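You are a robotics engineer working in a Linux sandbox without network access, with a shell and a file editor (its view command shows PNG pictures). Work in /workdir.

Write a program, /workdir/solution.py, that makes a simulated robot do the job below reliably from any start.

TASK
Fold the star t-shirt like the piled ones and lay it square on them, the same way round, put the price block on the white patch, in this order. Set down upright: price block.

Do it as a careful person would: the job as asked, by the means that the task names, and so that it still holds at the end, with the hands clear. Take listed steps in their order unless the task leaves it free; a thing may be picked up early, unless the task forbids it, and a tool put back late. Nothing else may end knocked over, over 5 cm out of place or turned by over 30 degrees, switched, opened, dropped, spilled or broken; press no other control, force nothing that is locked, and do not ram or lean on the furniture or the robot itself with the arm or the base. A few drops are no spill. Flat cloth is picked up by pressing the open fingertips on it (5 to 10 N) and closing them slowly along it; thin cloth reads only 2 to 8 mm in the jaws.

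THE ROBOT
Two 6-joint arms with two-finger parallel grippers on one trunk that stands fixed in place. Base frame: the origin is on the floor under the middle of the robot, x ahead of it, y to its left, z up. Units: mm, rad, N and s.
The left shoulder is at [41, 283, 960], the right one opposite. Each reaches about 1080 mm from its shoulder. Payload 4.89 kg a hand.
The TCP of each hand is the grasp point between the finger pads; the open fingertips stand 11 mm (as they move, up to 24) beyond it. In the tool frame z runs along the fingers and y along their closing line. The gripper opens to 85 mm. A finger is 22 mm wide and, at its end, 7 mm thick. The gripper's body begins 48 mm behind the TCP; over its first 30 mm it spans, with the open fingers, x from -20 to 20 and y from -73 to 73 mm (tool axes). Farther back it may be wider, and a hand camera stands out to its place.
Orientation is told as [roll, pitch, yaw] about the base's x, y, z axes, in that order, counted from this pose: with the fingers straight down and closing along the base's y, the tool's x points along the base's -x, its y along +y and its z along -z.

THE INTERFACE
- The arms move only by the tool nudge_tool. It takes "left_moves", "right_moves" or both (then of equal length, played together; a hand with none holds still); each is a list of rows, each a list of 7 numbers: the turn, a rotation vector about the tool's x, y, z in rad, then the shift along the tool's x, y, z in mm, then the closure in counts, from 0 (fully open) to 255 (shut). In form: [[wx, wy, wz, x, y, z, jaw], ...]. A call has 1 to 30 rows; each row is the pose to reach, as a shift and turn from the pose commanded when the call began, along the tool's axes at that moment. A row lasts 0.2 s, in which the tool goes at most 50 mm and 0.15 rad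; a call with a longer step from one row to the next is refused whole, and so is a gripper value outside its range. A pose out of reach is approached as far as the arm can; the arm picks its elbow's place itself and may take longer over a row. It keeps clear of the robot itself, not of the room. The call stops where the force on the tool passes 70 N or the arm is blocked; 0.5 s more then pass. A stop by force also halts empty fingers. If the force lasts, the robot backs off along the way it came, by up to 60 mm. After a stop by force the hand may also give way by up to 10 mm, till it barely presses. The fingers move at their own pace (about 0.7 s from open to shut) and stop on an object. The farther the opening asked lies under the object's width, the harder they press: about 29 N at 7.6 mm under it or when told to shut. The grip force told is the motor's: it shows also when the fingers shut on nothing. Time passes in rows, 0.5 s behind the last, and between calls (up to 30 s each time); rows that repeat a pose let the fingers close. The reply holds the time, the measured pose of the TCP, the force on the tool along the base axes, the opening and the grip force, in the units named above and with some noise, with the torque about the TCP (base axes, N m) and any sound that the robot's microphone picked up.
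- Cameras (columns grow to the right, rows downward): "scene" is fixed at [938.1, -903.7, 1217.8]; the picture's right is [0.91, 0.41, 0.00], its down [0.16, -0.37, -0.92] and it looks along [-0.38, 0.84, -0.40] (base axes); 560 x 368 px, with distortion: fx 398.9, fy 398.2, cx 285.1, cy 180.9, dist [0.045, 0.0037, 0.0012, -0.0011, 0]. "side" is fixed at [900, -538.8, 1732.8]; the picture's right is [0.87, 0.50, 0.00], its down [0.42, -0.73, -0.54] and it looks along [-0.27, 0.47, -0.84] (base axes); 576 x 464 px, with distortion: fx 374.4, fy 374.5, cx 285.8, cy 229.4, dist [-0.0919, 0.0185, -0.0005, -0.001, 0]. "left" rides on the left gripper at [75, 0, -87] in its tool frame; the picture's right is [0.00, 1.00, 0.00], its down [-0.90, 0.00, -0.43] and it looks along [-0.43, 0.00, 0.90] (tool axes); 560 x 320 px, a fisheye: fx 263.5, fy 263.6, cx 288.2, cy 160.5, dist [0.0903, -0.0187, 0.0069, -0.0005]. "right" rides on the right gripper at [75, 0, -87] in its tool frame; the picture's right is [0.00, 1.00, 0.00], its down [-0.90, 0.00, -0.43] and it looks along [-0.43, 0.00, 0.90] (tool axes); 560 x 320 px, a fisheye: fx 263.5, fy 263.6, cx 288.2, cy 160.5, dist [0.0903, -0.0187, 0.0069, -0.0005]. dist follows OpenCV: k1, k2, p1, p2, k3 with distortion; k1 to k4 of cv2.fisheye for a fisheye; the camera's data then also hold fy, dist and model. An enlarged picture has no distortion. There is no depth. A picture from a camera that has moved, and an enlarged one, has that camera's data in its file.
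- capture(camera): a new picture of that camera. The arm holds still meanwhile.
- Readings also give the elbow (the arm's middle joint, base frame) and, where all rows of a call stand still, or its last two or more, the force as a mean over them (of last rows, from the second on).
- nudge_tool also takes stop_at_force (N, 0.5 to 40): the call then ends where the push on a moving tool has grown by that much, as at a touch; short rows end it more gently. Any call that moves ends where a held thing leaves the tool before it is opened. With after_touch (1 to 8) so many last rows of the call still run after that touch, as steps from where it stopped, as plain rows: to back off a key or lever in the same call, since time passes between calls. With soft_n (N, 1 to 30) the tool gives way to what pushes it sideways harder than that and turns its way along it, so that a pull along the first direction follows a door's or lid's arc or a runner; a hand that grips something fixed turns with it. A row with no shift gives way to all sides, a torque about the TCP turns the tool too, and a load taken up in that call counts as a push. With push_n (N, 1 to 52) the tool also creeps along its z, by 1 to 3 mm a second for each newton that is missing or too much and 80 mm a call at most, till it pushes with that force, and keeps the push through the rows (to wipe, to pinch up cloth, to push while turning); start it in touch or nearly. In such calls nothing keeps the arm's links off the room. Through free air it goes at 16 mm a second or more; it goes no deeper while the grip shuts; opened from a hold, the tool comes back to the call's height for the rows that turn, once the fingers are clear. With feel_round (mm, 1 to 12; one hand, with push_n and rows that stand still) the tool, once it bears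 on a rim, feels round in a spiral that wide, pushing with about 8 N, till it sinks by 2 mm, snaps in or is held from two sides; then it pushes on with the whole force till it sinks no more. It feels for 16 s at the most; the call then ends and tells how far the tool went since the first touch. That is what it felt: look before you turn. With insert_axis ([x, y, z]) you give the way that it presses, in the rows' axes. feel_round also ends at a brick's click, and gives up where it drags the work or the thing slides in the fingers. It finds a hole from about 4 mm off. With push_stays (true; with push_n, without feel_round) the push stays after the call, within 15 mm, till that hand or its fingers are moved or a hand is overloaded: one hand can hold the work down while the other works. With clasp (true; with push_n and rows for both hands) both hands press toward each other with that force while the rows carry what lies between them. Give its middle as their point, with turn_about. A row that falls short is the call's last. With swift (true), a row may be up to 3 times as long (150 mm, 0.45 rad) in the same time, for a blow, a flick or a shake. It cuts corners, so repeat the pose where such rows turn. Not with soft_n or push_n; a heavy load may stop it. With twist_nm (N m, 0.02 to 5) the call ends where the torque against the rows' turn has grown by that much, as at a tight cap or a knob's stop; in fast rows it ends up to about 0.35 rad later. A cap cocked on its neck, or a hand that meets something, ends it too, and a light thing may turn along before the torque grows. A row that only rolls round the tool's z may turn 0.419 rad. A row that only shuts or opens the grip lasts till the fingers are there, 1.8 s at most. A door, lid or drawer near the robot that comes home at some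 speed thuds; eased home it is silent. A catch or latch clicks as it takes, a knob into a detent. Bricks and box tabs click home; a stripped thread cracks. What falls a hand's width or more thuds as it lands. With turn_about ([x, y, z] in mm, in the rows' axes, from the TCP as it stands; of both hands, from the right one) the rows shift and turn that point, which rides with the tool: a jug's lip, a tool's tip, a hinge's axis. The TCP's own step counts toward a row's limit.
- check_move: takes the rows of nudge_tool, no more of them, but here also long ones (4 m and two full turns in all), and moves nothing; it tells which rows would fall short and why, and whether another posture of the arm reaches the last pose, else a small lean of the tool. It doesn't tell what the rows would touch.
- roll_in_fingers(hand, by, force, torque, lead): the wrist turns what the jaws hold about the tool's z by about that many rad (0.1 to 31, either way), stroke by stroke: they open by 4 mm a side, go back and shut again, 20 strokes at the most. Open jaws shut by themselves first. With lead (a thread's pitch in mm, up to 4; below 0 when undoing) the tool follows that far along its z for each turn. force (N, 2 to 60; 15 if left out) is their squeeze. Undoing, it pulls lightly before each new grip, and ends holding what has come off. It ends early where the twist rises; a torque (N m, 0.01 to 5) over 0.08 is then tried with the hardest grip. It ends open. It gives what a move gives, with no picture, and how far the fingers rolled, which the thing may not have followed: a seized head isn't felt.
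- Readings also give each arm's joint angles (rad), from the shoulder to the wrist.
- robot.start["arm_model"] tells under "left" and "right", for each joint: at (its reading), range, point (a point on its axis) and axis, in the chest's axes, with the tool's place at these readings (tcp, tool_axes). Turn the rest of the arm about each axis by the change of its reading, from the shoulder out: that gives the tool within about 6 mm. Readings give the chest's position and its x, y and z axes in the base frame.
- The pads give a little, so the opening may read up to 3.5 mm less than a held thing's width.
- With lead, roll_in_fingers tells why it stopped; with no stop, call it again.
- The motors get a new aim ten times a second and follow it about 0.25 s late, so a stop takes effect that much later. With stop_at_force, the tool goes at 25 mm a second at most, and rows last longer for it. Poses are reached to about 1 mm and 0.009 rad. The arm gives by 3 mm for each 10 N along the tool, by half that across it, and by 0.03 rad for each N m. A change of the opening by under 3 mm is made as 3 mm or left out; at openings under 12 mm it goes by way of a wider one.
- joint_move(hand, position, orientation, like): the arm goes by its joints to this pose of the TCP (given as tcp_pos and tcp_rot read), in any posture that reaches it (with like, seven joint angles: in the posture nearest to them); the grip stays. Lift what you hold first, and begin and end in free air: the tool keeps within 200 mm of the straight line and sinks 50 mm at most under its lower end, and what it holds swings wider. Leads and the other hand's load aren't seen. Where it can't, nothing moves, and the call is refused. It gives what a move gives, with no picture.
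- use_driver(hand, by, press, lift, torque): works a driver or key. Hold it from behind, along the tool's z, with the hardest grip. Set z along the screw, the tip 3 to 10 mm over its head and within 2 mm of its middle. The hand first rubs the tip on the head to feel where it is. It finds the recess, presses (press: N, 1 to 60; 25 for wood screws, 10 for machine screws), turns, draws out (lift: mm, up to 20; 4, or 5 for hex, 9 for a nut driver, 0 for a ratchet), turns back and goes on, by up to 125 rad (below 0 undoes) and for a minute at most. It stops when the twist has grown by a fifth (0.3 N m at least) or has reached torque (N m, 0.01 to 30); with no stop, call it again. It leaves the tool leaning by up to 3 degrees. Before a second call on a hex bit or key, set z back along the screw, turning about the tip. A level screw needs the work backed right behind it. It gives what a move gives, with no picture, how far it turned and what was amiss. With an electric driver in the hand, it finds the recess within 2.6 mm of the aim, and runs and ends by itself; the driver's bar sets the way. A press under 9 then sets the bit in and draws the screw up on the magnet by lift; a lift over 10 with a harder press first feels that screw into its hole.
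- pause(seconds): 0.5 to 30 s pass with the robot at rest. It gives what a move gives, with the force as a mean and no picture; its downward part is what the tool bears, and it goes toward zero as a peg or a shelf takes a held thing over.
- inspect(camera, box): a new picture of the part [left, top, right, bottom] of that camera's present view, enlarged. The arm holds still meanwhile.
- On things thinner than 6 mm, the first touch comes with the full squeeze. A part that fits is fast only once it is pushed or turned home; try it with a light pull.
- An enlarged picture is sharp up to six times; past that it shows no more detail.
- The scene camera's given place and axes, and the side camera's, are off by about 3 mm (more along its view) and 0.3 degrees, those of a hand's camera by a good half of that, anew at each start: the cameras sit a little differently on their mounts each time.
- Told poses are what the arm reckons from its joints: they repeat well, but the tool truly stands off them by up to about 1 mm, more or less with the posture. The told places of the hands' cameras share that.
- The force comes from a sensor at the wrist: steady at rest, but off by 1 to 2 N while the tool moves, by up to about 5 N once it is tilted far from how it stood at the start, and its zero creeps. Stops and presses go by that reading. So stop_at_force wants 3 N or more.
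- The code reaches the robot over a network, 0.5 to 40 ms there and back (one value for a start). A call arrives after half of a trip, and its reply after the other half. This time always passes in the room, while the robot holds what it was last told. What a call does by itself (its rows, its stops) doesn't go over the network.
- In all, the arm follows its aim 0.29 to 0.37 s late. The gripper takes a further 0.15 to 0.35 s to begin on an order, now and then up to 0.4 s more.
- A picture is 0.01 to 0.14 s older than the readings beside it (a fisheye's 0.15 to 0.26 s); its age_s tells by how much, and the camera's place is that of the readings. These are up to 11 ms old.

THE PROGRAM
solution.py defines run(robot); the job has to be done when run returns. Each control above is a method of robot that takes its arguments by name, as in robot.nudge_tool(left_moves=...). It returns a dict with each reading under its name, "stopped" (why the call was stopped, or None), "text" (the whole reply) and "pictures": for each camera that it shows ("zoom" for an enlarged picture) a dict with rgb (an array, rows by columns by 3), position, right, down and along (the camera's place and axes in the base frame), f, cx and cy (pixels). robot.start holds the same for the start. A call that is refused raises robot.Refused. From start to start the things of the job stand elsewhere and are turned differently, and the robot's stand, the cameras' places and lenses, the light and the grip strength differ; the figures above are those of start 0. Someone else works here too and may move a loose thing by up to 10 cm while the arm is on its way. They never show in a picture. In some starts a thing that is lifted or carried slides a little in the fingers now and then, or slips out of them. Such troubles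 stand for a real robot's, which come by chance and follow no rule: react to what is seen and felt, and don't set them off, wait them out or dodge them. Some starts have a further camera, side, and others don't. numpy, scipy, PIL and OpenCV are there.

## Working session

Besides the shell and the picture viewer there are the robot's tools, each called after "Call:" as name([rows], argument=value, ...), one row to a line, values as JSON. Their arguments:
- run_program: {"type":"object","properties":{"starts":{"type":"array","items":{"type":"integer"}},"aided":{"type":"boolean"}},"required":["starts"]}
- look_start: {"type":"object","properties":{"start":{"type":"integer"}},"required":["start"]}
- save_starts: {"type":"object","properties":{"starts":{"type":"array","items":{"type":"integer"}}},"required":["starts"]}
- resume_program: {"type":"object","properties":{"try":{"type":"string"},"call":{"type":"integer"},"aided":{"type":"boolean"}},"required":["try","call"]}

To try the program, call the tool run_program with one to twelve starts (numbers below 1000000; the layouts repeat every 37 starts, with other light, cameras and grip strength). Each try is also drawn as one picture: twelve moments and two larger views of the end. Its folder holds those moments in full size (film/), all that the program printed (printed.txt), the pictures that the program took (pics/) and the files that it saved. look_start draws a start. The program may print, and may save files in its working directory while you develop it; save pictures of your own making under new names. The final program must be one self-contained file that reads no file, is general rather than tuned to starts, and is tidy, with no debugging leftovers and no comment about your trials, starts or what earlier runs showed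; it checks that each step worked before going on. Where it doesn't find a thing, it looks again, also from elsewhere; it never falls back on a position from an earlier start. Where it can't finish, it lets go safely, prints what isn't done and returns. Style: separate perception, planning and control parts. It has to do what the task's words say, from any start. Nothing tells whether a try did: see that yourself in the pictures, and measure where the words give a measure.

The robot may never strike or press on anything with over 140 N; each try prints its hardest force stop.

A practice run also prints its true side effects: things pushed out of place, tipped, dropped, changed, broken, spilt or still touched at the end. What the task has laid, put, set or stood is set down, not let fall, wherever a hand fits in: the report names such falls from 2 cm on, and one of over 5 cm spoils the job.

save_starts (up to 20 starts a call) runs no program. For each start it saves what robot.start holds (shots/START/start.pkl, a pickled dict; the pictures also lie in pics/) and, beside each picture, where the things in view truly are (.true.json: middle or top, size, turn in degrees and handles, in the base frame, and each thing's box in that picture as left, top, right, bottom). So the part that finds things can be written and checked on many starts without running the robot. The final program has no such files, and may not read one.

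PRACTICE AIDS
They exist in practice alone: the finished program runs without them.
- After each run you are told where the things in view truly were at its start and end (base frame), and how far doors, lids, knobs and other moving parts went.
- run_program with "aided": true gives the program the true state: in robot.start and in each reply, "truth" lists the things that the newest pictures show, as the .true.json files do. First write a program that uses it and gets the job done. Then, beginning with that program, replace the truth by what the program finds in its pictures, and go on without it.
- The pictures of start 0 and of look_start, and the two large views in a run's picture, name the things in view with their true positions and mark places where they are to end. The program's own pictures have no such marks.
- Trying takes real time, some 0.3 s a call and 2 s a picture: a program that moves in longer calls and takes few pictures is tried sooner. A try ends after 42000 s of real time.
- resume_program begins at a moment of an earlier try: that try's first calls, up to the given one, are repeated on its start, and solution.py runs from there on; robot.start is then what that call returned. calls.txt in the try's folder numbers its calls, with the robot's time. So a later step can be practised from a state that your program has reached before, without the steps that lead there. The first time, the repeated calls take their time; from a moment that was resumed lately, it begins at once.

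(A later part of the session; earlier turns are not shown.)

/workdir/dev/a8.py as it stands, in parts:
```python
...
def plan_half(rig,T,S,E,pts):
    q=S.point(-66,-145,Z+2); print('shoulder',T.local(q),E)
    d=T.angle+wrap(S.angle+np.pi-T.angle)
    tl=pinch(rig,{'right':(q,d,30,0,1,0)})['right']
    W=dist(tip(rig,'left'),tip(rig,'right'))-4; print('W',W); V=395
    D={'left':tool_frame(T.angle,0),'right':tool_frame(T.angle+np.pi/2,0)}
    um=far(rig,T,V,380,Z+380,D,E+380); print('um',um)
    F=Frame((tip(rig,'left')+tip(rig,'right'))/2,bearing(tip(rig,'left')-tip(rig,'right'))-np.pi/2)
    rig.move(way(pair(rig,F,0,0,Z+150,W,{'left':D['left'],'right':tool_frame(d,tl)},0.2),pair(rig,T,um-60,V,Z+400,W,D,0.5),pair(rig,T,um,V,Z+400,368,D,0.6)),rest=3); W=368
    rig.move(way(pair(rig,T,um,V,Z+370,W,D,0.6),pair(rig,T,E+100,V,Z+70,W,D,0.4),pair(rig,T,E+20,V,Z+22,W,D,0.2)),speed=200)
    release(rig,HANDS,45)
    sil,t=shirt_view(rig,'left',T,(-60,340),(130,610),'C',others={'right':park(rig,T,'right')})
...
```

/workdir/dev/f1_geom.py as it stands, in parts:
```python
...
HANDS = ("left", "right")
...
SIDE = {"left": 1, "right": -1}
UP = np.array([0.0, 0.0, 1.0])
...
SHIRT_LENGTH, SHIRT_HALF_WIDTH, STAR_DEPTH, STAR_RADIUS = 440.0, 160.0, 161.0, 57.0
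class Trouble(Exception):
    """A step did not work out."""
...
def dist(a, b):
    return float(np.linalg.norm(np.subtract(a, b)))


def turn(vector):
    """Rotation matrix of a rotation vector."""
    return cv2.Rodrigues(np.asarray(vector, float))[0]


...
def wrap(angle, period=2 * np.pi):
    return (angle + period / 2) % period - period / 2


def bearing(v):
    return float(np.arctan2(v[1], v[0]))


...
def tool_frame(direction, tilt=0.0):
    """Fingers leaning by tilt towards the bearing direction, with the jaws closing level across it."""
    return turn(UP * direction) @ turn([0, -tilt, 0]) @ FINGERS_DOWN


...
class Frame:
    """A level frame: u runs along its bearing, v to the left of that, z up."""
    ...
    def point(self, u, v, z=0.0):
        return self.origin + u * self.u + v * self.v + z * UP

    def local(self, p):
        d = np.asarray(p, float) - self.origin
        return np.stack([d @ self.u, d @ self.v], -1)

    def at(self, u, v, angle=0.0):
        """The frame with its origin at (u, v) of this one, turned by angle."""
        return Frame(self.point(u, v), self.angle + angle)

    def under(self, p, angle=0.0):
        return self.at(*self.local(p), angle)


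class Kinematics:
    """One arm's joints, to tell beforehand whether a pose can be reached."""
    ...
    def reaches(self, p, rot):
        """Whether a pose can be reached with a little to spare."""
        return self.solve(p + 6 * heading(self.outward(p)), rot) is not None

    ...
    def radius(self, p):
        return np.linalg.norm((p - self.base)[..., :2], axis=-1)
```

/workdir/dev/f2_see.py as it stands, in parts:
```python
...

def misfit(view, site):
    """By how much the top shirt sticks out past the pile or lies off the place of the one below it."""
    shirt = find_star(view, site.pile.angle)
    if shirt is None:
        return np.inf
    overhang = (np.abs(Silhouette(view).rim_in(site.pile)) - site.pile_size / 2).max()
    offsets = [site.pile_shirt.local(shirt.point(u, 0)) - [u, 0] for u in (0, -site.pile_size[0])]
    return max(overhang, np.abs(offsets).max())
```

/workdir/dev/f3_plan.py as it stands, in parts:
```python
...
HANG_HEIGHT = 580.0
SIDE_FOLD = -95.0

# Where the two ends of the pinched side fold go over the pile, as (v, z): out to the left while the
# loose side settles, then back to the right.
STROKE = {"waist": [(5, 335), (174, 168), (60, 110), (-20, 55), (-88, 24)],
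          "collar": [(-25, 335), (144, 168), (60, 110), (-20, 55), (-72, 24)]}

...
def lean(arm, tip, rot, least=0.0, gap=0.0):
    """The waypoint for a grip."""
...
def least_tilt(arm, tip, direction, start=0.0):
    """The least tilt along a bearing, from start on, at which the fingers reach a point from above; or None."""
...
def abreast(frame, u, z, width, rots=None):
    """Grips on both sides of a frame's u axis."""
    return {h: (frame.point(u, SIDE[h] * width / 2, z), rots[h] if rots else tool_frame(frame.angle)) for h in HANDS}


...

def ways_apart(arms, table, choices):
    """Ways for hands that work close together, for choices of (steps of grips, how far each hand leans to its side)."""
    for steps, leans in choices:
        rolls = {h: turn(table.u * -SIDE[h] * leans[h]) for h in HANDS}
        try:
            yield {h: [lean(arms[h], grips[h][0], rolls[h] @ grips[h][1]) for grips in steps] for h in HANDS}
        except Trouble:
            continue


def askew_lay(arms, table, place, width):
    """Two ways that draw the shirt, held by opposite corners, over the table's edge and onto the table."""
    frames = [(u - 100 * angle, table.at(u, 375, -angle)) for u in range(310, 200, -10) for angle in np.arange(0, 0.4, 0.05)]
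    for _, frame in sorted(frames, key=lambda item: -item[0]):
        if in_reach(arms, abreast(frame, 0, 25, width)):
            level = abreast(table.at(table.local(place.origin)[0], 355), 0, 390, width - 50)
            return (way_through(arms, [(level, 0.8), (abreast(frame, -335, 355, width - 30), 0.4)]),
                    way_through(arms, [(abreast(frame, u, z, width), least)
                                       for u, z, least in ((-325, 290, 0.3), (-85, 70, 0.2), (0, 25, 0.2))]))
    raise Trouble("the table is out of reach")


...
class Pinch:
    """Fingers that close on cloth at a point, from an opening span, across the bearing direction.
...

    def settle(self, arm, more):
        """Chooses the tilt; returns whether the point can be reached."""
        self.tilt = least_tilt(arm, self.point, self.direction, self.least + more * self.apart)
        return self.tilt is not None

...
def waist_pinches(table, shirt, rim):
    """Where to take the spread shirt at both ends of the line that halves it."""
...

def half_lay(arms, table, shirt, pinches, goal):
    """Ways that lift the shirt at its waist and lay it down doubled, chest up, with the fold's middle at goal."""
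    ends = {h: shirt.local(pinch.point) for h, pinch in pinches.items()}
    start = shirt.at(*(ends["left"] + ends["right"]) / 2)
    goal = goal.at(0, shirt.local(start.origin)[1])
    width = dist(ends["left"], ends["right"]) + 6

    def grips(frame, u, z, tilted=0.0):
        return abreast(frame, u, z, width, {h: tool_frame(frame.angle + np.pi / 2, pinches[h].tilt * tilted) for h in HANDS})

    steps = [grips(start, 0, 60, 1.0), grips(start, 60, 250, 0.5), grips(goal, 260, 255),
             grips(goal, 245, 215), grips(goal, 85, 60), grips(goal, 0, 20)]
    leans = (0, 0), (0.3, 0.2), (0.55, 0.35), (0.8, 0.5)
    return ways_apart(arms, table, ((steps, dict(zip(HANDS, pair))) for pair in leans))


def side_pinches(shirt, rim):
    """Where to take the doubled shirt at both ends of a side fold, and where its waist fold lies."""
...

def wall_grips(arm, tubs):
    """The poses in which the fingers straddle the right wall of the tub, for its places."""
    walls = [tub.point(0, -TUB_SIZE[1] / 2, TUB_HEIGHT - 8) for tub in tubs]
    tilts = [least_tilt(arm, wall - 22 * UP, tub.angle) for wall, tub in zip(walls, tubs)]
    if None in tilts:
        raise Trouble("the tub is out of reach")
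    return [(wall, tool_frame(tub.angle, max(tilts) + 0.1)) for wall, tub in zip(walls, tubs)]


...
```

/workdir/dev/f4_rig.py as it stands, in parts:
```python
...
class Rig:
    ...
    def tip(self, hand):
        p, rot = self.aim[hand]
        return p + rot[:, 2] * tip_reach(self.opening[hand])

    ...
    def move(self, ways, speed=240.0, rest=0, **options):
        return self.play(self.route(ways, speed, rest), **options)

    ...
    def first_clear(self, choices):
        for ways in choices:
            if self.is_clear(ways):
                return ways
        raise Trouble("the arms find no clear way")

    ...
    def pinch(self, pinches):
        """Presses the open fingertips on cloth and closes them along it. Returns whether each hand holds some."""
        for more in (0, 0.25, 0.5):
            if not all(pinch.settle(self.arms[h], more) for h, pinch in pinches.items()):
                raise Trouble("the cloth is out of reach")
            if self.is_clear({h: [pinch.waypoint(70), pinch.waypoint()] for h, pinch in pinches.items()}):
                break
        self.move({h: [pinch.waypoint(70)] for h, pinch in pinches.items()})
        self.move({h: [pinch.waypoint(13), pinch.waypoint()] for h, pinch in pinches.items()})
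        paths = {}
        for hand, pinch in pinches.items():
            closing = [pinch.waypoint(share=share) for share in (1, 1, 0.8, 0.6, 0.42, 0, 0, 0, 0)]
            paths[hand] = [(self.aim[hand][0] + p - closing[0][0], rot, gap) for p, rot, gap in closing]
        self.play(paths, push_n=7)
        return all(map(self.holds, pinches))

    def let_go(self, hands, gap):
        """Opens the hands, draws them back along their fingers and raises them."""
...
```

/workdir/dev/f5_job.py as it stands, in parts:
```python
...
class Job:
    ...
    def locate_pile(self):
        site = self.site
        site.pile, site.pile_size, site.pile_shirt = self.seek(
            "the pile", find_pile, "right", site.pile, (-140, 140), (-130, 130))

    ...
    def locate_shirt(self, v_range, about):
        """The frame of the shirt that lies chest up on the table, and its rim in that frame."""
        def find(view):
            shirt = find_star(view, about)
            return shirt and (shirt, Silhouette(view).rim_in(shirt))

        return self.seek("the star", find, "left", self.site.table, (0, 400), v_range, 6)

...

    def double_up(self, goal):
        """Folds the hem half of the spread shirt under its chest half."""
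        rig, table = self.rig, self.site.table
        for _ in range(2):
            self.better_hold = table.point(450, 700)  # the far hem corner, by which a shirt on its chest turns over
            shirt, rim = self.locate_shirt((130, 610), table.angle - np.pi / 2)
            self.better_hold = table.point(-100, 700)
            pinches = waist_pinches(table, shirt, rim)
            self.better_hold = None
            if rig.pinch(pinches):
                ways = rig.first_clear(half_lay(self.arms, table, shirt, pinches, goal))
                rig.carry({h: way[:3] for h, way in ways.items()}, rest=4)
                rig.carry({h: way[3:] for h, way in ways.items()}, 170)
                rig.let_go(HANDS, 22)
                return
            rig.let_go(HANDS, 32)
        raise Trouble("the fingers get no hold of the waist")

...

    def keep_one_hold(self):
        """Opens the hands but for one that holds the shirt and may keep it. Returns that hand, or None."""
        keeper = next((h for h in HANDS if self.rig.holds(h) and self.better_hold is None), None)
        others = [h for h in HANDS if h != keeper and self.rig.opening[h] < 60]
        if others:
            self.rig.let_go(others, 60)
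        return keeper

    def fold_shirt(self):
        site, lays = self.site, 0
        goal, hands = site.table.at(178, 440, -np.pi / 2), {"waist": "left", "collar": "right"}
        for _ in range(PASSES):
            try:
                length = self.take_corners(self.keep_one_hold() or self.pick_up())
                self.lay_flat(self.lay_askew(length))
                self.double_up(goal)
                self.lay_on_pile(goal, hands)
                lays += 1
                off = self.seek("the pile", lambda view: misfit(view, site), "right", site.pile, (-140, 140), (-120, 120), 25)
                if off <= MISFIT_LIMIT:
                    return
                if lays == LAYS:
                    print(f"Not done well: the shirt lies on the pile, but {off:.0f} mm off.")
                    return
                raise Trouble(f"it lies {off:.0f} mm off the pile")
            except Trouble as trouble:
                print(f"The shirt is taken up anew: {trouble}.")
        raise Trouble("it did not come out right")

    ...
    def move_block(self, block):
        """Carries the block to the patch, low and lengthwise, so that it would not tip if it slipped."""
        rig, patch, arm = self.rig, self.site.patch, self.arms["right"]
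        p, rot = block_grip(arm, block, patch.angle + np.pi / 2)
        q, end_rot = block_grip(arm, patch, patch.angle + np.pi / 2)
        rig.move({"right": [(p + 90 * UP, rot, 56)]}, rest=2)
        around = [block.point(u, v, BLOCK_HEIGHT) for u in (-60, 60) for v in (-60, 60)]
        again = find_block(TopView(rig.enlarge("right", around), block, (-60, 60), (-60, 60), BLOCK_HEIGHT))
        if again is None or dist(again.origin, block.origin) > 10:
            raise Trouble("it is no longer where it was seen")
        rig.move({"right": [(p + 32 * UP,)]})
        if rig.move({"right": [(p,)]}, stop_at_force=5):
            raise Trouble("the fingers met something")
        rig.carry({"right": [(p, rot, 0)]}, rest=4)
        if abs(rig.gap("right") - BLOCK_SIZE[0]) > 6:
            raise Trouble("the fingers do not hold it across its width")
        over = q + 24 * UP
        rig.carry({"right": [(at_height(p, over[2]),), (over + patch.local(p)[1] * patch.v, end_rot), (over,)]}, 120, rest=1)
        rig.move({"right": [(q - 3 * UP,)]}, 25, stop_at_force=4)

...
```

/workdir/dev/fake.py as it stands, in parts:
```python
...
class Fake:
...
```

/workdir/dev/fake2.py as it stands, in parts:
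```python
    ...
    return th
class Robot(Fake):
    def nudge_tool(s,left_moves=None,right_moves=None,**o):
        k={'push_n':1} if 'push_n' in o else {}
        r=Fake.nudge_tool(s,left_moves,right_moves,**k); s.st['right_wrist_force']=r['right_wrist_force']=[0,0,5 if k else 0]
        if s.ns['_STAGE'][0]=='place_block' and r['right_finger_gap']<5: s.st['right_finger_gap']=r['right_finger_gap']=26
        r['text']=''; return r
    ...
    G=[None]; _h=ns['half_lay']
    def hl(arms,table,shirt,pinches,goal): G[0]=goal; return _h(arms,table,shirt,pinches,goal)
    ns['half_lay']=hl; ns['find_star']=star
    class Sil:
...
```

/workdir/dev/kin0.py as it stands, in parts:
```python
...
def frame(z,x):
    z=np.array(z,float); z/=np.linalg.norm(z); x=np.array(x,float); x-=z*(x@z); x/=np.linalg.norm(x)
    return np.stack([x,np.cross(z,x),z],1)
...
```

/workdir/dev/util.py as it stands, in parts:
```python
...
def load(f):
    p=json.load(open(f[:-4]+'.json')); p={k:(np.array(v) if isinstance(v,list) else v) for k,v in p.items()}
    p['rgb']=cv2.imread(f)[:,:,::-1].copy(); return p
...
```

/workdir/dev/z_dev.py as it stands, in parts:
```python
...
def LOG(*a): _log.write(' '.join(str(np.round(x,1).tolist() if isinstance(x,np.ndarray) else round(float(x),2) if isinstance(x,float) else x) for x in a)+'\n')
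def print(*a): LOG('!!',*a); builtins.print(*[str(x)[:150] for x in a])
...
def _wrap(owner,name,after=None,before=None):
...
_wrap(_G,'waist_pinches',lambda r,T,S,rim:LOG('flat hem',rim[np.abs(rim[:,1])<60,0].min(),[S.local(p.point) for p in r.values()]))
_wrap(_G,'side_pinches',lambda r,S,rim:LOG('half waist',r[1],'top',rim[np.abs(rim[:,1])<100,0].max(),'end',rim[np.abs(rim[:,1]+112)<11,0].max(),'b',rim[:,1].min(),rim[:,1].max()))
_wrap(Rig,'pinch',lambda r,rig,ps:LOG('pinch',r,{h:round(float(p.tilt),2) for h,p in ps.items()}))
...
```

```bash
cd /workdir/dev; grep -B6 -A5 "t=135.9" ../tmp/fake/x_start0/log.txt | sed 's/F\[[^]]*\]//g' | cut -c1-170; (python3 fake2.py $(seq 1 18) > ../tmp/o1.txt &  python3 fake2.py $(seq 19 36) > ../tmp/o2.txt; wait); cat ../tmp/o1.txt ../tmp/o2.txt | sed "s/'left': //g; s/'right': //g; s/[\"{}]//g" | cut -c1-260
```

```text
pinch True {'left': 0.3, 'right': 0.0}
tilts {'left': 0.3, 'right': 0.2}
   t=125.4 r=2 n=12 l:[785, 226, 1146]  gap 2.5 r:[781, 33, 1147]  gap 2.5  
tilts {'left': 0.5, 'right': 0.3}
   t=130.3 r=3 n=22 l:[716, -232, 1173]  gap 2.5 r:[907, -242, 1175]  gap 2.5  
   t=133.0 r=3 n=11 l:[718, -35, 977]  gap 2.5 r:[910, -73, 979]  gap 2.5  
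   t=135.9 r=3 n=12 l:[718, -297, 833]  gap 2.5 r:[913, -288, 835]  gap 2.5  
   t=138.2 r=3 n=9 l:[701, -296, 962]  gap 26.000000000000004 r:[913, -298, 967]  gap 26.000000000000004  
   t=142.3 r=3 n=18 l:[592, 436, 981]  gap 85.0 r:[804, -209, 1115]  gap 85.0  
seek the pile 5.0
== return_tub
   t=144.6 r=3 n=9 l:[711, 429, 1271]  gap 85.0 r:[592, -224, 981]  gap 85.0  
1 t 127.7 cpu 4 bad 1 [(99.0, 'near', 6)] [] ['The shirt is taken up anew: the arms find no clear way.', 'Not done: folding the shirt, as it did not come out right.', 'Not done: placing the price block, which comes after the shirt.'] 
2 t 180.3 cpu 3 bad 1 [(136.3, 'near', 7)] [0.0, 0.0, 0.3, 0.25, 0.45, 0.3] [] 
3 t 178.1 cpu 4 bad 0 [] [0.0, 0.0, 0.3, 0.1, 0.6, 0.3] [] 
4 t 179.5 cpu 4 bad 0 [] [0.1, 0.0, 0.3, 0.25, 0.75, 0.3] [] 
5 t 178.7 cpu 4 bad 3 [(133.4, 'near', 11), (136.3, 'near', -19), (138.6, 'near', 11)] [0.05, 0.05, 0.3, 0.35, 0.7, 0.3] [] 
6 t 179.5 cpu 3 bad 0 [] [0.0, 0.0, 0.3, 0.1, 0.3, 0.3] [] 
7 t 179.5 cpu 3 bad 1 [(106.6, 'near', 5)] [0.0, 0.1, 0.3, 0.35, 0.3, 0.3] [] 
8 t 112.4 cpu 2 bad 24 [(56.5, 'left', [344.0, 482.0, 1175.0]), (56.5, 'left', [303.0, 490.0, 1175.0]), (58.2, 'near', 13)] [] ['The shirt is taken up anew: the cloth is out of reach.', 'Not done: folding the shirt, as it did not come out right.', 'Not done: p
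9 t 179.1 cpu 3 bad 0 [] [0.0, 0.0, 0.3, 0.0, 0.51, 0.3] [] 
10 t 177.7 cpu 3 bad 0 [] [0.0, 0.0, 0.3, 0.1, 0.35, 0.3] [] 
11 t 181.3 cpu 3 bad 0 [] [0.0, 0.0, 0.3, 0.05, 0.3, 0.3] [] 
12 t 106.2 cpu 2 bad 1 [(75.3, 'near', 12)] [] ['The shirt is taken up anew: the cloth is out of reach.', 'Not done: folding the shirt, as it did not come out right.', 'Not done: placing the price block, which comes after the shirt.'] 
13 t 176.9 cpu 4 bad 2 [(98.6, 'near', 13), (134.7, 'near', 6)] [0.1, 0.15, 0.3, 0.45, 0.6, 0.31] [] 
14 t 128.7 cpu 4 bad 1 [(99.4, 'near', 4)] [] ['The shirt is taken up anew: the arms find no clear way.', 'Not done: folding the shirt, as it did not come out right.', 'Not done: placing the price block, which comes after the shirt.'] 
15 t 181.1 cpu 5 bad 0 [] [0.1, 0.0, 0.3, 0.3, 0.61, 0.3] [] 
16 t 180.1 cpu 3 bad 1 [(136.9, 'near', 15)] [0.0, 0.0, 0.3, 0.05, 0.45, 0.3] [] 
17 t 180.1 cpu 3 bad 0 [] [0.0, 0.05, 0.3, 0.25, 0.3, 0.3] [] 
18 t 135.0 cpu 4 bad 4 [(92.1, 'near', -24), (94.4, 'near', -12), (95.5, 'near', 2)] [0.62, 0.56] ['The shirt is taken up anew: the cloth is out of reach.', 'Not done: folding the shirt, as it did not come out right.', 'Not done: placing the price block, which
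19 t 179.7 cpu 4 bad 3 [(100.0, 'near', 13), (103.5, 'near', 15), (106.4, 'near', 14)] [0.05, 0.2, 0.3, 0.5, 0.4, 0.31] [] 
20 t 177.1 cpu 5 bad 0 [] [0.15, 0.0, 0.32, 0.25, 0.79, 0.31] [] 
21 t 153.5 cpu 5 bad 0 [] [0.2, 0.0, 0.32, 0.2] ['The shirt is taken up anew: the arms find no clear way.', 'Not done: folding the shirt, as it did not come out right.', 'Not done: placing the price block, which comes after the shirt.'] 
22 t 178.3 cpu 5 bad 0 [] [0.15, 0.0, 0.3, 0.3, 0.7, 0.31] [] 
23 t 181.7 cpu 3 bad 0 [] [0.0, 0.0, 0.3, 0.05, 0.3, 0.3] [] 
24 t 178.7 cpu 4 bad 1 [(100.4, 'near', 14)] [0.15, 0.0, 0.32, 0.3, 0.8, 0.31] [] 
25 t 180.3 cpu 3 bad 2 [(136.7, 'near', -19), (139.0, 'near', 4)] [0.0, 0.0, 0.3, 0.15, 0.65, 0.3] [] 
26 t 179.5 cpu 4 bad 1 [(100.4, 'near', 14)] [0.1, 0.0, 0.3, 0.3, 0.65, 0.31] [] 
27 t 180.3 cpu 3 bad 0 [] [0.0, 0.0, 0.3, 0.0, 0.35, 0.3] [] 
28 t 182.1 cpu 3 bad 2 [(76.3, 'near', -95), (78.8, 'near', -84)] [0.3, 0.39, 0.3, 0.35, 0.3, 0.3] [] 
29 t 177.5 cpu 6 bad 0 [] [0.43, 0.2, 0.37, 0.45, 0.85, 0.38] [] 
30 t 179.1 cpu 4 bad 0 [] [0.0, 0.0, 0.3, 0.0, 0.65, 0.3] [] 
31 t 178.7 cpu 3 bad 0 [] [0.0, 0.0, 0.3, 0.0, 0.42, 0.3] [] 
32 t 120.2 cpu 3 bad 24 [(56.5, 'left', [356.0, 452.0, 1175.0]), (56.5, 'left', [315.0, 462.0, 1175.0]), (58.2, 'left', [335.0, 461.0, 1156.0])] [] ['The shirt is taken up anew: a place is out of reach.', 'Not done: folding the shirt, as it did not come out ri
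33 t 179.3 cpu 3 bad 0 [] [0.0, 0.0, 0.3, 0.15, 0.3, 0.3] [] 
34 t 175.9 cpu 6 bad 0 [] [0.43, 0.2, 0.37, 0.5, 0.81, 0.41] [] 
35 t 179.7 cpu 4 bad 1 [(106.2, 'near', 5)] [0.0, 0.1, 0.3, 0.35, 0.3, 0.3] [] 
36 t 175.7 cpu 6 bad 0 [] [0.43, 0.2, 0.37, 0.45, 0.85, 0.38] [] 
```

```bash
cd /workdir/dev; for i in 18 12 28 8 32 21 1; do echo "--- $i"; grep -v "^seek\|^TIP\|^fit\|^hook" ../tmp/fake/x_start$i/log.txt | sed 's/F\[[^]]*\]//g; s/gap [0-9.]*//g; s/r=[0-9]* n=[0-9]*//' | grep -B7 -m1 "anew\|t=76.3" | cut -c1-150; done; grep -h "  check" ../runs/01[67]*/log.txt | cut -c1-220 | head -8
```

```text
--- 18
   t=104.8  l:[1018, 351, 780]   r:[748, 326, 780]    
   t=107.1  l:[1010, 369, 907]   r:[743, 309, 909]    
== lay_on_pile
   t=110.0  l:[701, 538, 981]   r:[871, -107, 1063]    
   t=112.7  l:[810, 233, 1197]   r:[701, -122, 981]    
half waist -224.0 top -5.0 end -5.0 b -140.0 158.0
   t=115.4  l:[784, 384, 930]    
The shirt is taken up anew: the cloth is out of reach.
--- 12
   t=66.0  l:[737, 258, 896]    
== lay_askew
   t=69.7  l:[615, 759, 1117]   r:[535, 345, 1117]    
   t=73.0  l:[950, 711, 789]   r:[853, 261, 783]    
   t=75.3  r:[837, 247, 905]    
   t=78.0  r:[513, 358, 1135]    
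== lay_flat
The shirt is taken up anew: the cloth is out of reach.
--- 28
   t=59.9  l:[596, 382, 990]    
   t=62.2  l:[541, 209, 990]    
   t=63.9  l:[544, 294, 910]    
   t=66.8  l:[734, 257, 896]    
== lay_askew
   t=70.7  l:[414, 616, 1117]   r:[417, 193, 1117]    
   t=74.0  l:[752, 635, 789]   r:[753, 183, 789]    
   t=76.3  r:[749, 179, 919]    
--- 8
   t=69.2  l:[653, 377, 896]    
== lay_askew
   t=73.9  l:[73, 756, 1117]   r:[248, 376, 1117]    
   t=77.2  l:[368, 916, 789]   r:[553, 499, 783]    
   t=79.5  r:[543, 482, 907]    
   t=81.6  r:[297, 527, 970]    
== lay_flat
The shirt is taken up anew: the cloth is out of reach.
--- 32
   check short -142
   check short -142
   check short -142
   t=83.3  r:[285, 605, 833]    
   t=84.4  r:[285, 605, 763]    
   t=86.7  r:[284, 604, 764]    
pinch True {'right': 0.85}
The shirt is taken up anew: a place is out of reach.
--- 21
   t=116.8  l:[729, 156, 930]    
   t=118.9  l:[729, 96, 838]   r:[728, -89, 835]    
   t=120.0  l:[729, 96, 768]   r:[728, -89, 765]    
   t=122.3  l:[729, 97, 771]   r:[727, -89, 769]    
pinch True {'left': 0.3, 'right': 0.0}
tilts {'left': 0.32, 'right': 0.2}
   t=125.2  l:[838, 100, 1146]   r:[835, -92, 1147]    
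The shirt is taken up anew: the arms find no clear way.
--- 1
   t=93.3  l:[769, 44, 1169]   r:[688, -346, 981]    
flat hem -435.0 [array([-213.,  141.]), array([-213., -124.])]
   check short -8
   t=95.6  l:[972, 52, 836]   r:[709, 52, 836]    
   t=96.7  l:[972, 52, 766]   r:[709, 52, 766]    
   t=99.0  l:[971, 52, 769]   r:[708, 52, 768]    
pinch True {'left': 0.35, 'right': 0.25}
The shirt is taken up anew: the arms find no clear way.
  check left hand would fall short: row 5, 6, 7 (row 5: the arm would meet the other arm; short by 32.0 mm and 0.035 rad; another posture of the arm reaches the last pose)
  check left hand would fall short: row 7 (row 7: the arm would meet the other arm; short by 28.0 mm and 0.07 rad; another posture of the arm reaches the last pose)
```

```bash
cd /workdir/dev; cat > ../tmp/k.py <<'E'
import pickle
for f in('f1_geom.py','f3_plan.py'): exec(open('/workdir/dev/'+f).read())
st=pickle.load(open('/workdir/shots/0/start.pkl','rb')); arms={h:Kinematics(st['arm_model'][h],np.array(st['chest position'])) for h in HANDS}
np.set_printoptions(suppress=True,precision=2)
E
python3 - <<'E'
exec(open('/workdir/tmp/k.py').read())
for h,p,d in(('right',(784,140,745),-1.02),('left',(784,324,745),-1.57),('right',(690,540,742),0.52),('right',(690,500,742),0.72)):
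    p=np.array(p,float); print(h,arms[h].radius(p),[(round(t,1),[arms[h].reaches(p+UP*z-tool_frame(d,t)[:,2]*22,tool_frame(d,t))*1 for z in(0,60)]) for t in np.arange(-0.6,1.1,0.2)])
a=arms['right']; print(a.points,a.axes,a.limits,a.rest,a.tcp)
for t in (0,0.3,0.5,0.8,1.0,1.3,1.5):
    print(t,[max(r for r in range(500,1150,5) if a.reaches(a.base*[1,1,0]+[r,0,z]-tool_frame(0,t)[:,2]*24,tool_frame(0,t))) for z in(745,810,900,1000,1140,1320)])
E
```

```text
right 915.3189717251577 [(np.float64(-0.6), [1, 0]), (np.float64(-0.4), [1, 0]), (np.float64(-0.2), [1, 0]), (np.float64(0.0), [0, 0]), (np.float64(0.2), [0, 0]), (np.float64(0.4), [0, 0]), (np.float64(0.6), [0, 0]), (np.float64(0.8), [0, 0]), (np.float64(1.0), [0, 0])]
left 730.44919056701 [(np.float64(-0.6), [1, 1]), (np.float64(-0.4), [1, 1]), (np.float64(-0.2), [1, 1]), (np.float64(0.0), [1, 1]), (np.float64(0.2), [1, 1]), (np.float64(0.4), [1, 1]), (np.float64(0.6), [1, 1]), (np.float64(0.8), [1, 1]), (np.float64(1.0), [1, 1])]
right 1148.2308217427365 [(np.float64(-0.6), [0, 0]), (np.float64(-0.4), [0, 0]), (np.float64(-0.2), [0, 0]), (np.float64(0.0), [0, 0]), (np.float64(0.2), [0, 0]), (np.float64(0.4), [0, 0]), (np.float64(0.6), [0, 0]), (np.float64(0.8), [0, 0]), (np.float64(1.0), [0, 0])]
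right 1115.0076322608738 [(np.float64(-0.6), [0, 0]), (np.float64(-0.4), [0, 0]), (np.float64(-0.2), [0, 0]), (np.float64(0.0), [0, 0]), (np.float64(0.2), [0, 0]), (np.float64(0.4), [0, 0]), (np.float64(0.6), [0, 0]), (np.float64(0.8), [0, 0]), (np.float64(1.0), [0, 0])]
[[  59.9 -419.9  960. ]
 [  26.1 -286.1  960. ]
 [  99.9 -402.6 1382.8]
 [ 470.9 -309.  1297.4]
 [ 439.8 -185.8 1297.4]
 [ 536.8 -161.3 1197.5]] [[ 0.    0.    1.  ]
 [-0.24  0.97  0.  ]
 [-0.24  0.97  0.  ]
 [ 0.24 -0.97  0.  ]
 [-0.97 -0.24 -0.  ]
 [ 0.    0.   -1.  ]] [[-2.89  2.89]
 [-1.58  1.87]
 [ 0.25  2.78]
 [-1.07  4.68]
 [-2.89  2.89]
 [-2.97  2.97]] [0.25 0.1  1.69 1.79 1.57 0.25] [ 536.8 -161.3 1055.4]
0 [910, 905, 885, 855, 780, 620]
0.3 [985, 985, 970, 945, 880, 740]
0.5 [1025, 1025, 1020, 995, 940, 820]
0.8 [1065, 1075, 1070, 1060, 1020, 925]
1.0 [1075, 1085, 1090, 1085, 1055, 975]
1.3 [1060, 1075, 1090, 1095, 1080, 1025]
1.5 [1030, 1055, 1075, 1085, 1080, 1035]
```

```bash
cd /workdir/dev; python3 - <<'E'
s=open('f3_plan.py').read()
def rep(a,b,cnt=1):
    global s
    assert s.count(a)>=1,a
    s=s.replace(a,b)
def between(a,b,new):
    global s
    i=s.index(a); j=s.index(b,i); s=s[:i]+new+s[j:]
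rep('SIDE_FOLD = -95.0\n','''SIDE_FOLD = -95.0
FULL_REACH = 1078.0
SIDE_LEANS = [{"left": left, "right": right} for left, right in ((0, 0), (0.3, 0.2), (0.55, 0.35), (0.8, 0.5))]
''')
between('def ways_apart','def askew_lay','''def ways_apart(arms, table, choices):
    """Ways for hands that work close together, for choices of (steps of grips, how far each hand leans to its side)."""
    for steps, leans in choices:
        if any(arms[h].radius(grips[h][0]) > FULL_REACH for grips in steps for h in HANDS):
            continue
        rolls = {h: turn(table.u * -SIDE[h] * leans[h]) for h in HANDS}
        try:
            yield {h: [lean(arms[h], grips[h][0], rolls[h] @ grips[h][1]) for grips in steps] for h in HANDS}
        except Trouble:
            continue


''')
between('def half_lay','def wall_grips','''def side_pinches(shirt, waist):
    """Where to take the doubled shirt at both ends of its right side fold; its waist fold lies at u = waist there."""
    return {"left": Pinch(shirt.point(waist + 20, SIDE_FOLD, 5), shirt.angle, 34, tilt=0.3, apart=1),
            "right": Pinch(shirt.point(-26, SIDE_FOLD, 5), shirt.angle + 0.55, 42, drop=2.5, apart=-1)}


def half_lay(arms, table, shirt, pinches):
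    """Ways that lift the shirt at its waist and lay it down doubled, chest up, where it can be pinched again."""
    ends = {h: shirt.local(pinch.point) for h, pinch in pinches.items()}
    middle, width = (ends["left"] + ends["right"]) / 2, dist(ends["left"], ends["right"]) + 6
    start = shirt.at(*middle)

    def grips(frame, u, z, tilted=0.0):
        return abreast(frame, u, z, width, {h: tool_frame(frame.angle + np.pi / 2, pinches[h].tilt * tilted) for h in HANDS})

    def choices():
        options = [(v, angle, leans) for v in (440, 410, 480, 520, 560) for angle in (0, 0.15, 0.3, 0.45) for leans in SIDE_LEANS]
        for v, angle, leans in sorted(options, key=lambda o: abs(o[0] - 440) / 150 + 2 * o[1] + o[2]["left"]):
            fold = table.at(178, v, angle - np.pi / 2)
            next_pinches = side_pinches(fold.at(SHIRT_LENGTH / 2, 15), -SHIRT_LENGTH / 2)
            if all(pinch.settle(arms[h]) for h, pinch in next_pinches.items()):
                goal = fold.at(0, middle[1])
                yield [grips(start, 0, 60, 1.0), grips(start, 60, 250, 0.5), grips(goal, 260, 255),
                       grips(goal, 245, 215), grips(goal, 85, 60), grips(goal, 0, 20)], leans

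    return ways_apart(arms, table, choices())


def pile_lay(arms, site, shirt, pinches, waist):
    """Choices of ways that lift the doubled shirt by its side fold, and of ways that carry it to the pile and lay it
    there; and the fingertips' place at which the right hand ends, alone if the left one can't follow that far."""
    left, right = pinches["left"], pinches["right"]
    half = (dist(left.point, right.point) + 5) / 2
    start = shirt.under((left.point + right.point) / 2)
    goal = site.pile.at(shirt.local(start.origin)[0] - waist / 2 + 3, 0)
    twist, high = right.direction - shirt.angle, goal.origin[2] - start.origin[2] + 365

    stroke = np.array([STROKE[h] for h in HANDS], float).swapaxes(0, 1)
    end = goal.point(half, *stroke[-1, 1])
    while arms["left"].radius(goal.point(-half, *stroke[-1, 0])) > FULL_REACH and len(stroke) > 3:
        stroke[-1] += 0.1 * (stroke[-2] - stroke[-1])
        if dist(stroke[-1], stroke[-2]) < 15:
            stroke = stroke[:-1]

    def grips(frame, spots, share=0.0, back=0.0):
        """Both ends at their (v, z), with the hands that share of the way from their first tilts to their last."""
        return {"left": (frame.point(-half, *spots[0]), tool_frame(frame.angle, left.tilt * (1 - share) + back * share)),
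                "right": (frame.point(half, *spots[1]),
                          tool_frame(frame.angle + twist * (1 - 0.7 * share), right.tilt * (1 - share)))}

    def carry(back):
        first, last, swing = start.point(0, 110), goal.point(0, stroke[0, 1, 0]), wrap(goal.angle - start.angle)
        steps = [grips(start.under(first + s * (last - first), s * swing), [(0, high)] * 2, s, back) for s in np.arange(1, 7) / 6]
        return steps + [grips(goal, spots, 1.0, back) for spots in stroke]

    rise = [grips(start, [spot] * 2) for spot in ((0, 90), (70, 220), (110, high - 30))]
    back = min(least_tilt(arms["left"], goal.point(-half, stroke[-1, 0, 0]), goal.angle, 0.3) or 0.7, 0.7)
    choices = (back, 0, 0.3), (0.3, 0.2, 0.3), (0.15, 0.35, 0.3), (0, 0.55, 0.4), (0, 0.8, 0.5)
    return (ways_apart(arms, site.table, ((rise, leans) for leans in SIDE_LEANS)),
            ways_apart(arms, site.table, ((carry(tilt), dict(zip(HANDS, leans))) for tilt, *leans in choices)), end)


''')
rep('def settle(self, arm, more):','def settle(self, arm, more=0.0):')
rep('''STROKE = {"waist": [''','''STROKE = {"left": [''')
rep('''          "collar": [''','''          "right": [''')
rep('# Where the two ends of the pinched side fold go over the pile, as (v, z): out to the left while the\n# loose side settles, then back to the right.','# Where the hands take the two ends of the pinched side fold over the pile, as (v, z): out to the left\n# while the loose side settles, then back to the right.')
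open('f3_plan.py','w').write(s)

s=open('f2_see.py').read()
rep('def misfit(','''def find_waist_fold(rim):
    """From the doubled shirt's rim in its own frame: slope and u of the fold, or None if it is not evenly doubled."""
    edge = rim[(rim[:, 0] < -185) & (np.abs(rim[:, 1]) < 110)]
    if len(edge) < 50 or rim[np.abs(rim[:, 1]) < 100, 0].max() > 25:
        return None
    slope, waist = np.polyfit(edge[:, 1], edge[:, 0], 1)
    return (slope, waist) if abs(slope) < 0.15 and abs(waist + SHIRT_LENGTH / 2) < 25 else None


def misfit(''')
open('f2_see.py','w').write(s)

s=open('f4_rig.py').read()
rep('for more in (0, 0.25, 0.5):','for more in (0, 0.25, 0.5, 0.7, 0.9):')
open('f4_rig.py','w').write(s)

s=open('f5_job.py').read()
between('    def double_up','    def keep_one_hold','''    def double_up(self):
        """Folds the hem half of the spread shirt under its chest half. Returns the frame of the fold."""
        rig, table = self.rig, self.site.table
        for _ in range(2):
            self.better_hold = table.point(450, 700)  # the far hem corner, by which a shirt on its chest turns over
            shirt, rim = self.locate_shirt((130, 610), table.angle - np.pi / 2)
            self.better_hold = table.point(-100, 700)
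            pinches = waist_pinches(table, shirt, rim)
            self.better_hold = None
            if rig.pinch(pinches):
                ways = rig.first_clear(half_lay(self.arms, table, shirt, pinches))
                rig.carry({h: way[:3] for h, way in ways.items()}, rest=4)
                rig.carry({h: way[3:] for h, way in ways.items()}, 170)
                left, right = map(rig.tip, HANDS)
                rig.let_go(HANDS, 22)
                return Frame((left + right) / 2, bearing(left - right) - np.pi / 2)
            rig.let_go(HANDS, 32)
        raise Trouble("the fingers get no hold of the waist")

    def lay_on_pile(self, fold):
        """Lays the doubled shirt on the pile, turning both of its sides under on the way."""
        rig, site = self.rig, self.site
        self.locate_pile()
        for _ in range(2):
            shirt, rim = self.locate_shirt(site.table.local(fold.origin)[1] + np.array([-280, 80]), fold.angle)
            found = find_waist_fold(rim)
            if found is None:
                raise Trouble("it is not evenly doubled")
            slope, waist = found
            pinches = side_pinches(shirt, waist + slope * SIDE_FOLD)
            aside = pinches["left"].point - 60 * shirt.u + 165 * UP
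            rig.move({"left": [lean(self.arms["left"], aside, tool_frame(shirt.angle, 0.3), gap=34)]})
            if rig.pinch(pinches):
                break
            rig.let_go(HANDS, 40)
        else:
            raise Trouble("the fingers get no hold of the side fold")
        rise, carry, end = pile_lay(self.arms, site, shirt, pinches, waist)
        rig.carry(rig.first_clear(rise))
        ways = rig.first_clear(carry)
        rig.carry({h: way[:6] for h, way in ways.items()}, rest=6)
        rig.carry({h: way[6:8] for h, way in ways.items()}, 150, rest=1)
        rig.carry({h: way[8:] for h, way in ways.items()}, 150)
        if dist(rig.tip("right"), end) < 12:
            rig.let_go(HANDS, 26)
        else:
            rig.let_go(["left"], 26)
            rig.carry({"right": [lean(self.arms["right"], end, rig.aim["right"][1])]}, 100)
            rig.let_go(["right"], 26)

''')
rep('''        goal, hands = site.table.at(178, 440, -np.pi / 2), {"waist": "left", "collar": "right"}\n''','')
rep('''                self.double_up(goal)
                self.lay_on_pile(goal, hands)
''','''                self.lay_on_pile(self.double_up())
''')
open('f5_job.py','w').write(s)

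s=open('z_dev.py').read()
rep("_wrap(_G,'side_pinches',lambda r,S,rim:LOG('half waist',r[1],","_wrap(_G,'find_waist_fold',lambda r,rim:LOG('half waist',r and np.array(r)*[100,1],")
open('z_dev.py','w').write(s)

s=open('fake2.py').read()
rep('''    def hl(arms,table,shirt,pinches,goal): G[0]=goal; return _h(arms,table,shirt,pinches,goal)
    ns['half_lay']=hl; ns['find_star']=star''','''    _d=ns['Job'].double_up
    def du(j): f=_d(j); G[0]=T.under(f.origin,f.angle-T.angle).at(0,-8); ns['LOG']('tilts fold',T.local(f.origin).round(),round(f.angle-T.angle+np.pi/2,2)); return f
    ns['Job'].double_up=du; ns['find_star']=star''')
rep("class Robot(Fake):\n","""class Robot(Fake):
    def check_move(s,left_moves=None,right_moves=None):
        f=lambda m:m and [x for a,b in zip([[0]*7]+m[:-1],m) for x in((np.array(a)+b)/2,b)]
        return Fake.check_move(s,f(left_moves),f(right_moves))
""")
open('fake2.py','w').write(s)
E
./build.sh f1_geom.py f2_see.py f3_plan.py f4_rig.py f5_job.py z_dev.py;  (python3 fake2.py 1 3 5 7 13 14 17 18 > ../tmp/o1.txt &  python3 fake2.py 19 21 24 25 28 29 34 36 > ../tmp/o2.txt; wait); cat ../tmp/o1.txt ../tmp/o2.txt | sed "s/'left': //g; s/'right': //g; s/[\"{}]//g" | cut -c1-260
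```

```text
built
1 t 152.1 cpu 5 bad 0 [] [0.4, 0.2, 'fold [186.0, 520.0] 0.0', 0.37, 0.4] ['The shirt is taken up anew: the arms find no clear way.', 'Not done: folding the shirt, as it did not come out right.', 'Not done: placing the price block, which comes after the shirt.
3 t 178.1 cpu 4 bad 0 [] [0.0, 0.0, 'fold [186.0, 440.0] 0.0', 0.3, 0.1, 0.6, 0.3] [] 
5 t 178.7 cpu 4 bad 3 [(133.4, 'near', 11), (136.3, 'near', -19), (138.6, 'near', 11)] [0.05, 0.05, 'fold [186.0, 440.0] 0.0', 0.3, 0.35, 0.7, 0.3] [] 
7 t 179.5 cpu 3 bad 1 [(106.6, 'near', 5)] [0.0, 0.1, 'fold [186.0, 440.0] 0.0', 0.3, 0.35, 0.3, 0.3] [] 
13 t 176.9 cpu 4 bad 2 [(98.6, 'near', 13), (134.7, 'near', 6)] [0.1, 0.15, 'fold [186.0, 440.0] 0.0', 0.3, 0.45, 0.6, 0.31] [] 
14 t 180.9 cpu 6 bad 0 [] [0.42, 0.24, 'fold [186.0, 520.0] 0.0', 0.37, 0.5, 0.84, 0.41] [] 
17 t 180.1 cpu 3 bad 0 [] [0.0, 0.05, 'fold [186.0, 440.0] 0.0', 0.3, 0.25, 0.3, 0.3] [] 
18 t 127.1 cpu 13 bad 3 [(92.1, 'near', 0), (97.8, 'near', -72), (100.1, 'near', -45)] [] ['The shirt is taken up anew: the arms find no clear way.', 'Not done: folding the shirt, as it did not come out right.', 'Not done: placing the price block, which comes 
19 t 179.7 cpu 4 bad 3 [(100.0, 'near', 13), (103.5, 'near', 15), (106.4, 'near', 14)] [0.05, 0.2, 'fold [186.0, 440.0] 0.0', 0.3, 0.5, 0.4, 0.31] [] 
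21 t 180.1 cpu 5 bad 0 [] [0.2, 0.0, 'fold [186.0, 440.0] 0.0', 0.32, 0.2, 0.85, 0.31] [] 
24 t 178.7 cpu 4 bad 1 [(100.4, 'near', 14)] [0.15, 0.0, 'fold [186.0, 440.0] 0.0', 0.32, 0.3, 0.8, 0.31] [] 
25 t 180.3 cpu 3 bad 2 [(136.7, 'near', -19), (139.0, 'near', 4)] [0.0, 0.0, 'fold [186.0, 440.0] 0.0', 0.3, 0.15, 0.65, 0.3] [] 
28 t 182.3 cpu 4 bad 2 [(76.3, 'near', -95), (78.8, 'near', -87)] [0.3, 0.39, 'fold [186.0, 440.0] 0.0', 0.3, 0.35, 0.3, 0.3] [] 
29 t 177.5 cpu 6 bad 0 [] [0.43, 0.2, 'fold [186.0, 440.0] 0.0', 0.37, 0.45, 0.85, 0.38] [] 
34 t 175.9 cpu 7 bad 0 [] [0.43, 0.2, 'fold [186.0, 440.0] 0.0', 0.37, 0.5, 0.81, 0.41] [] 
36 t 175.7 cpu 6 bad 0 [] [0.43, 0.2, 'fold [186.0, 440.0] 0.0', 0.37, 0.45, 0.8, 0.38] [] 
```

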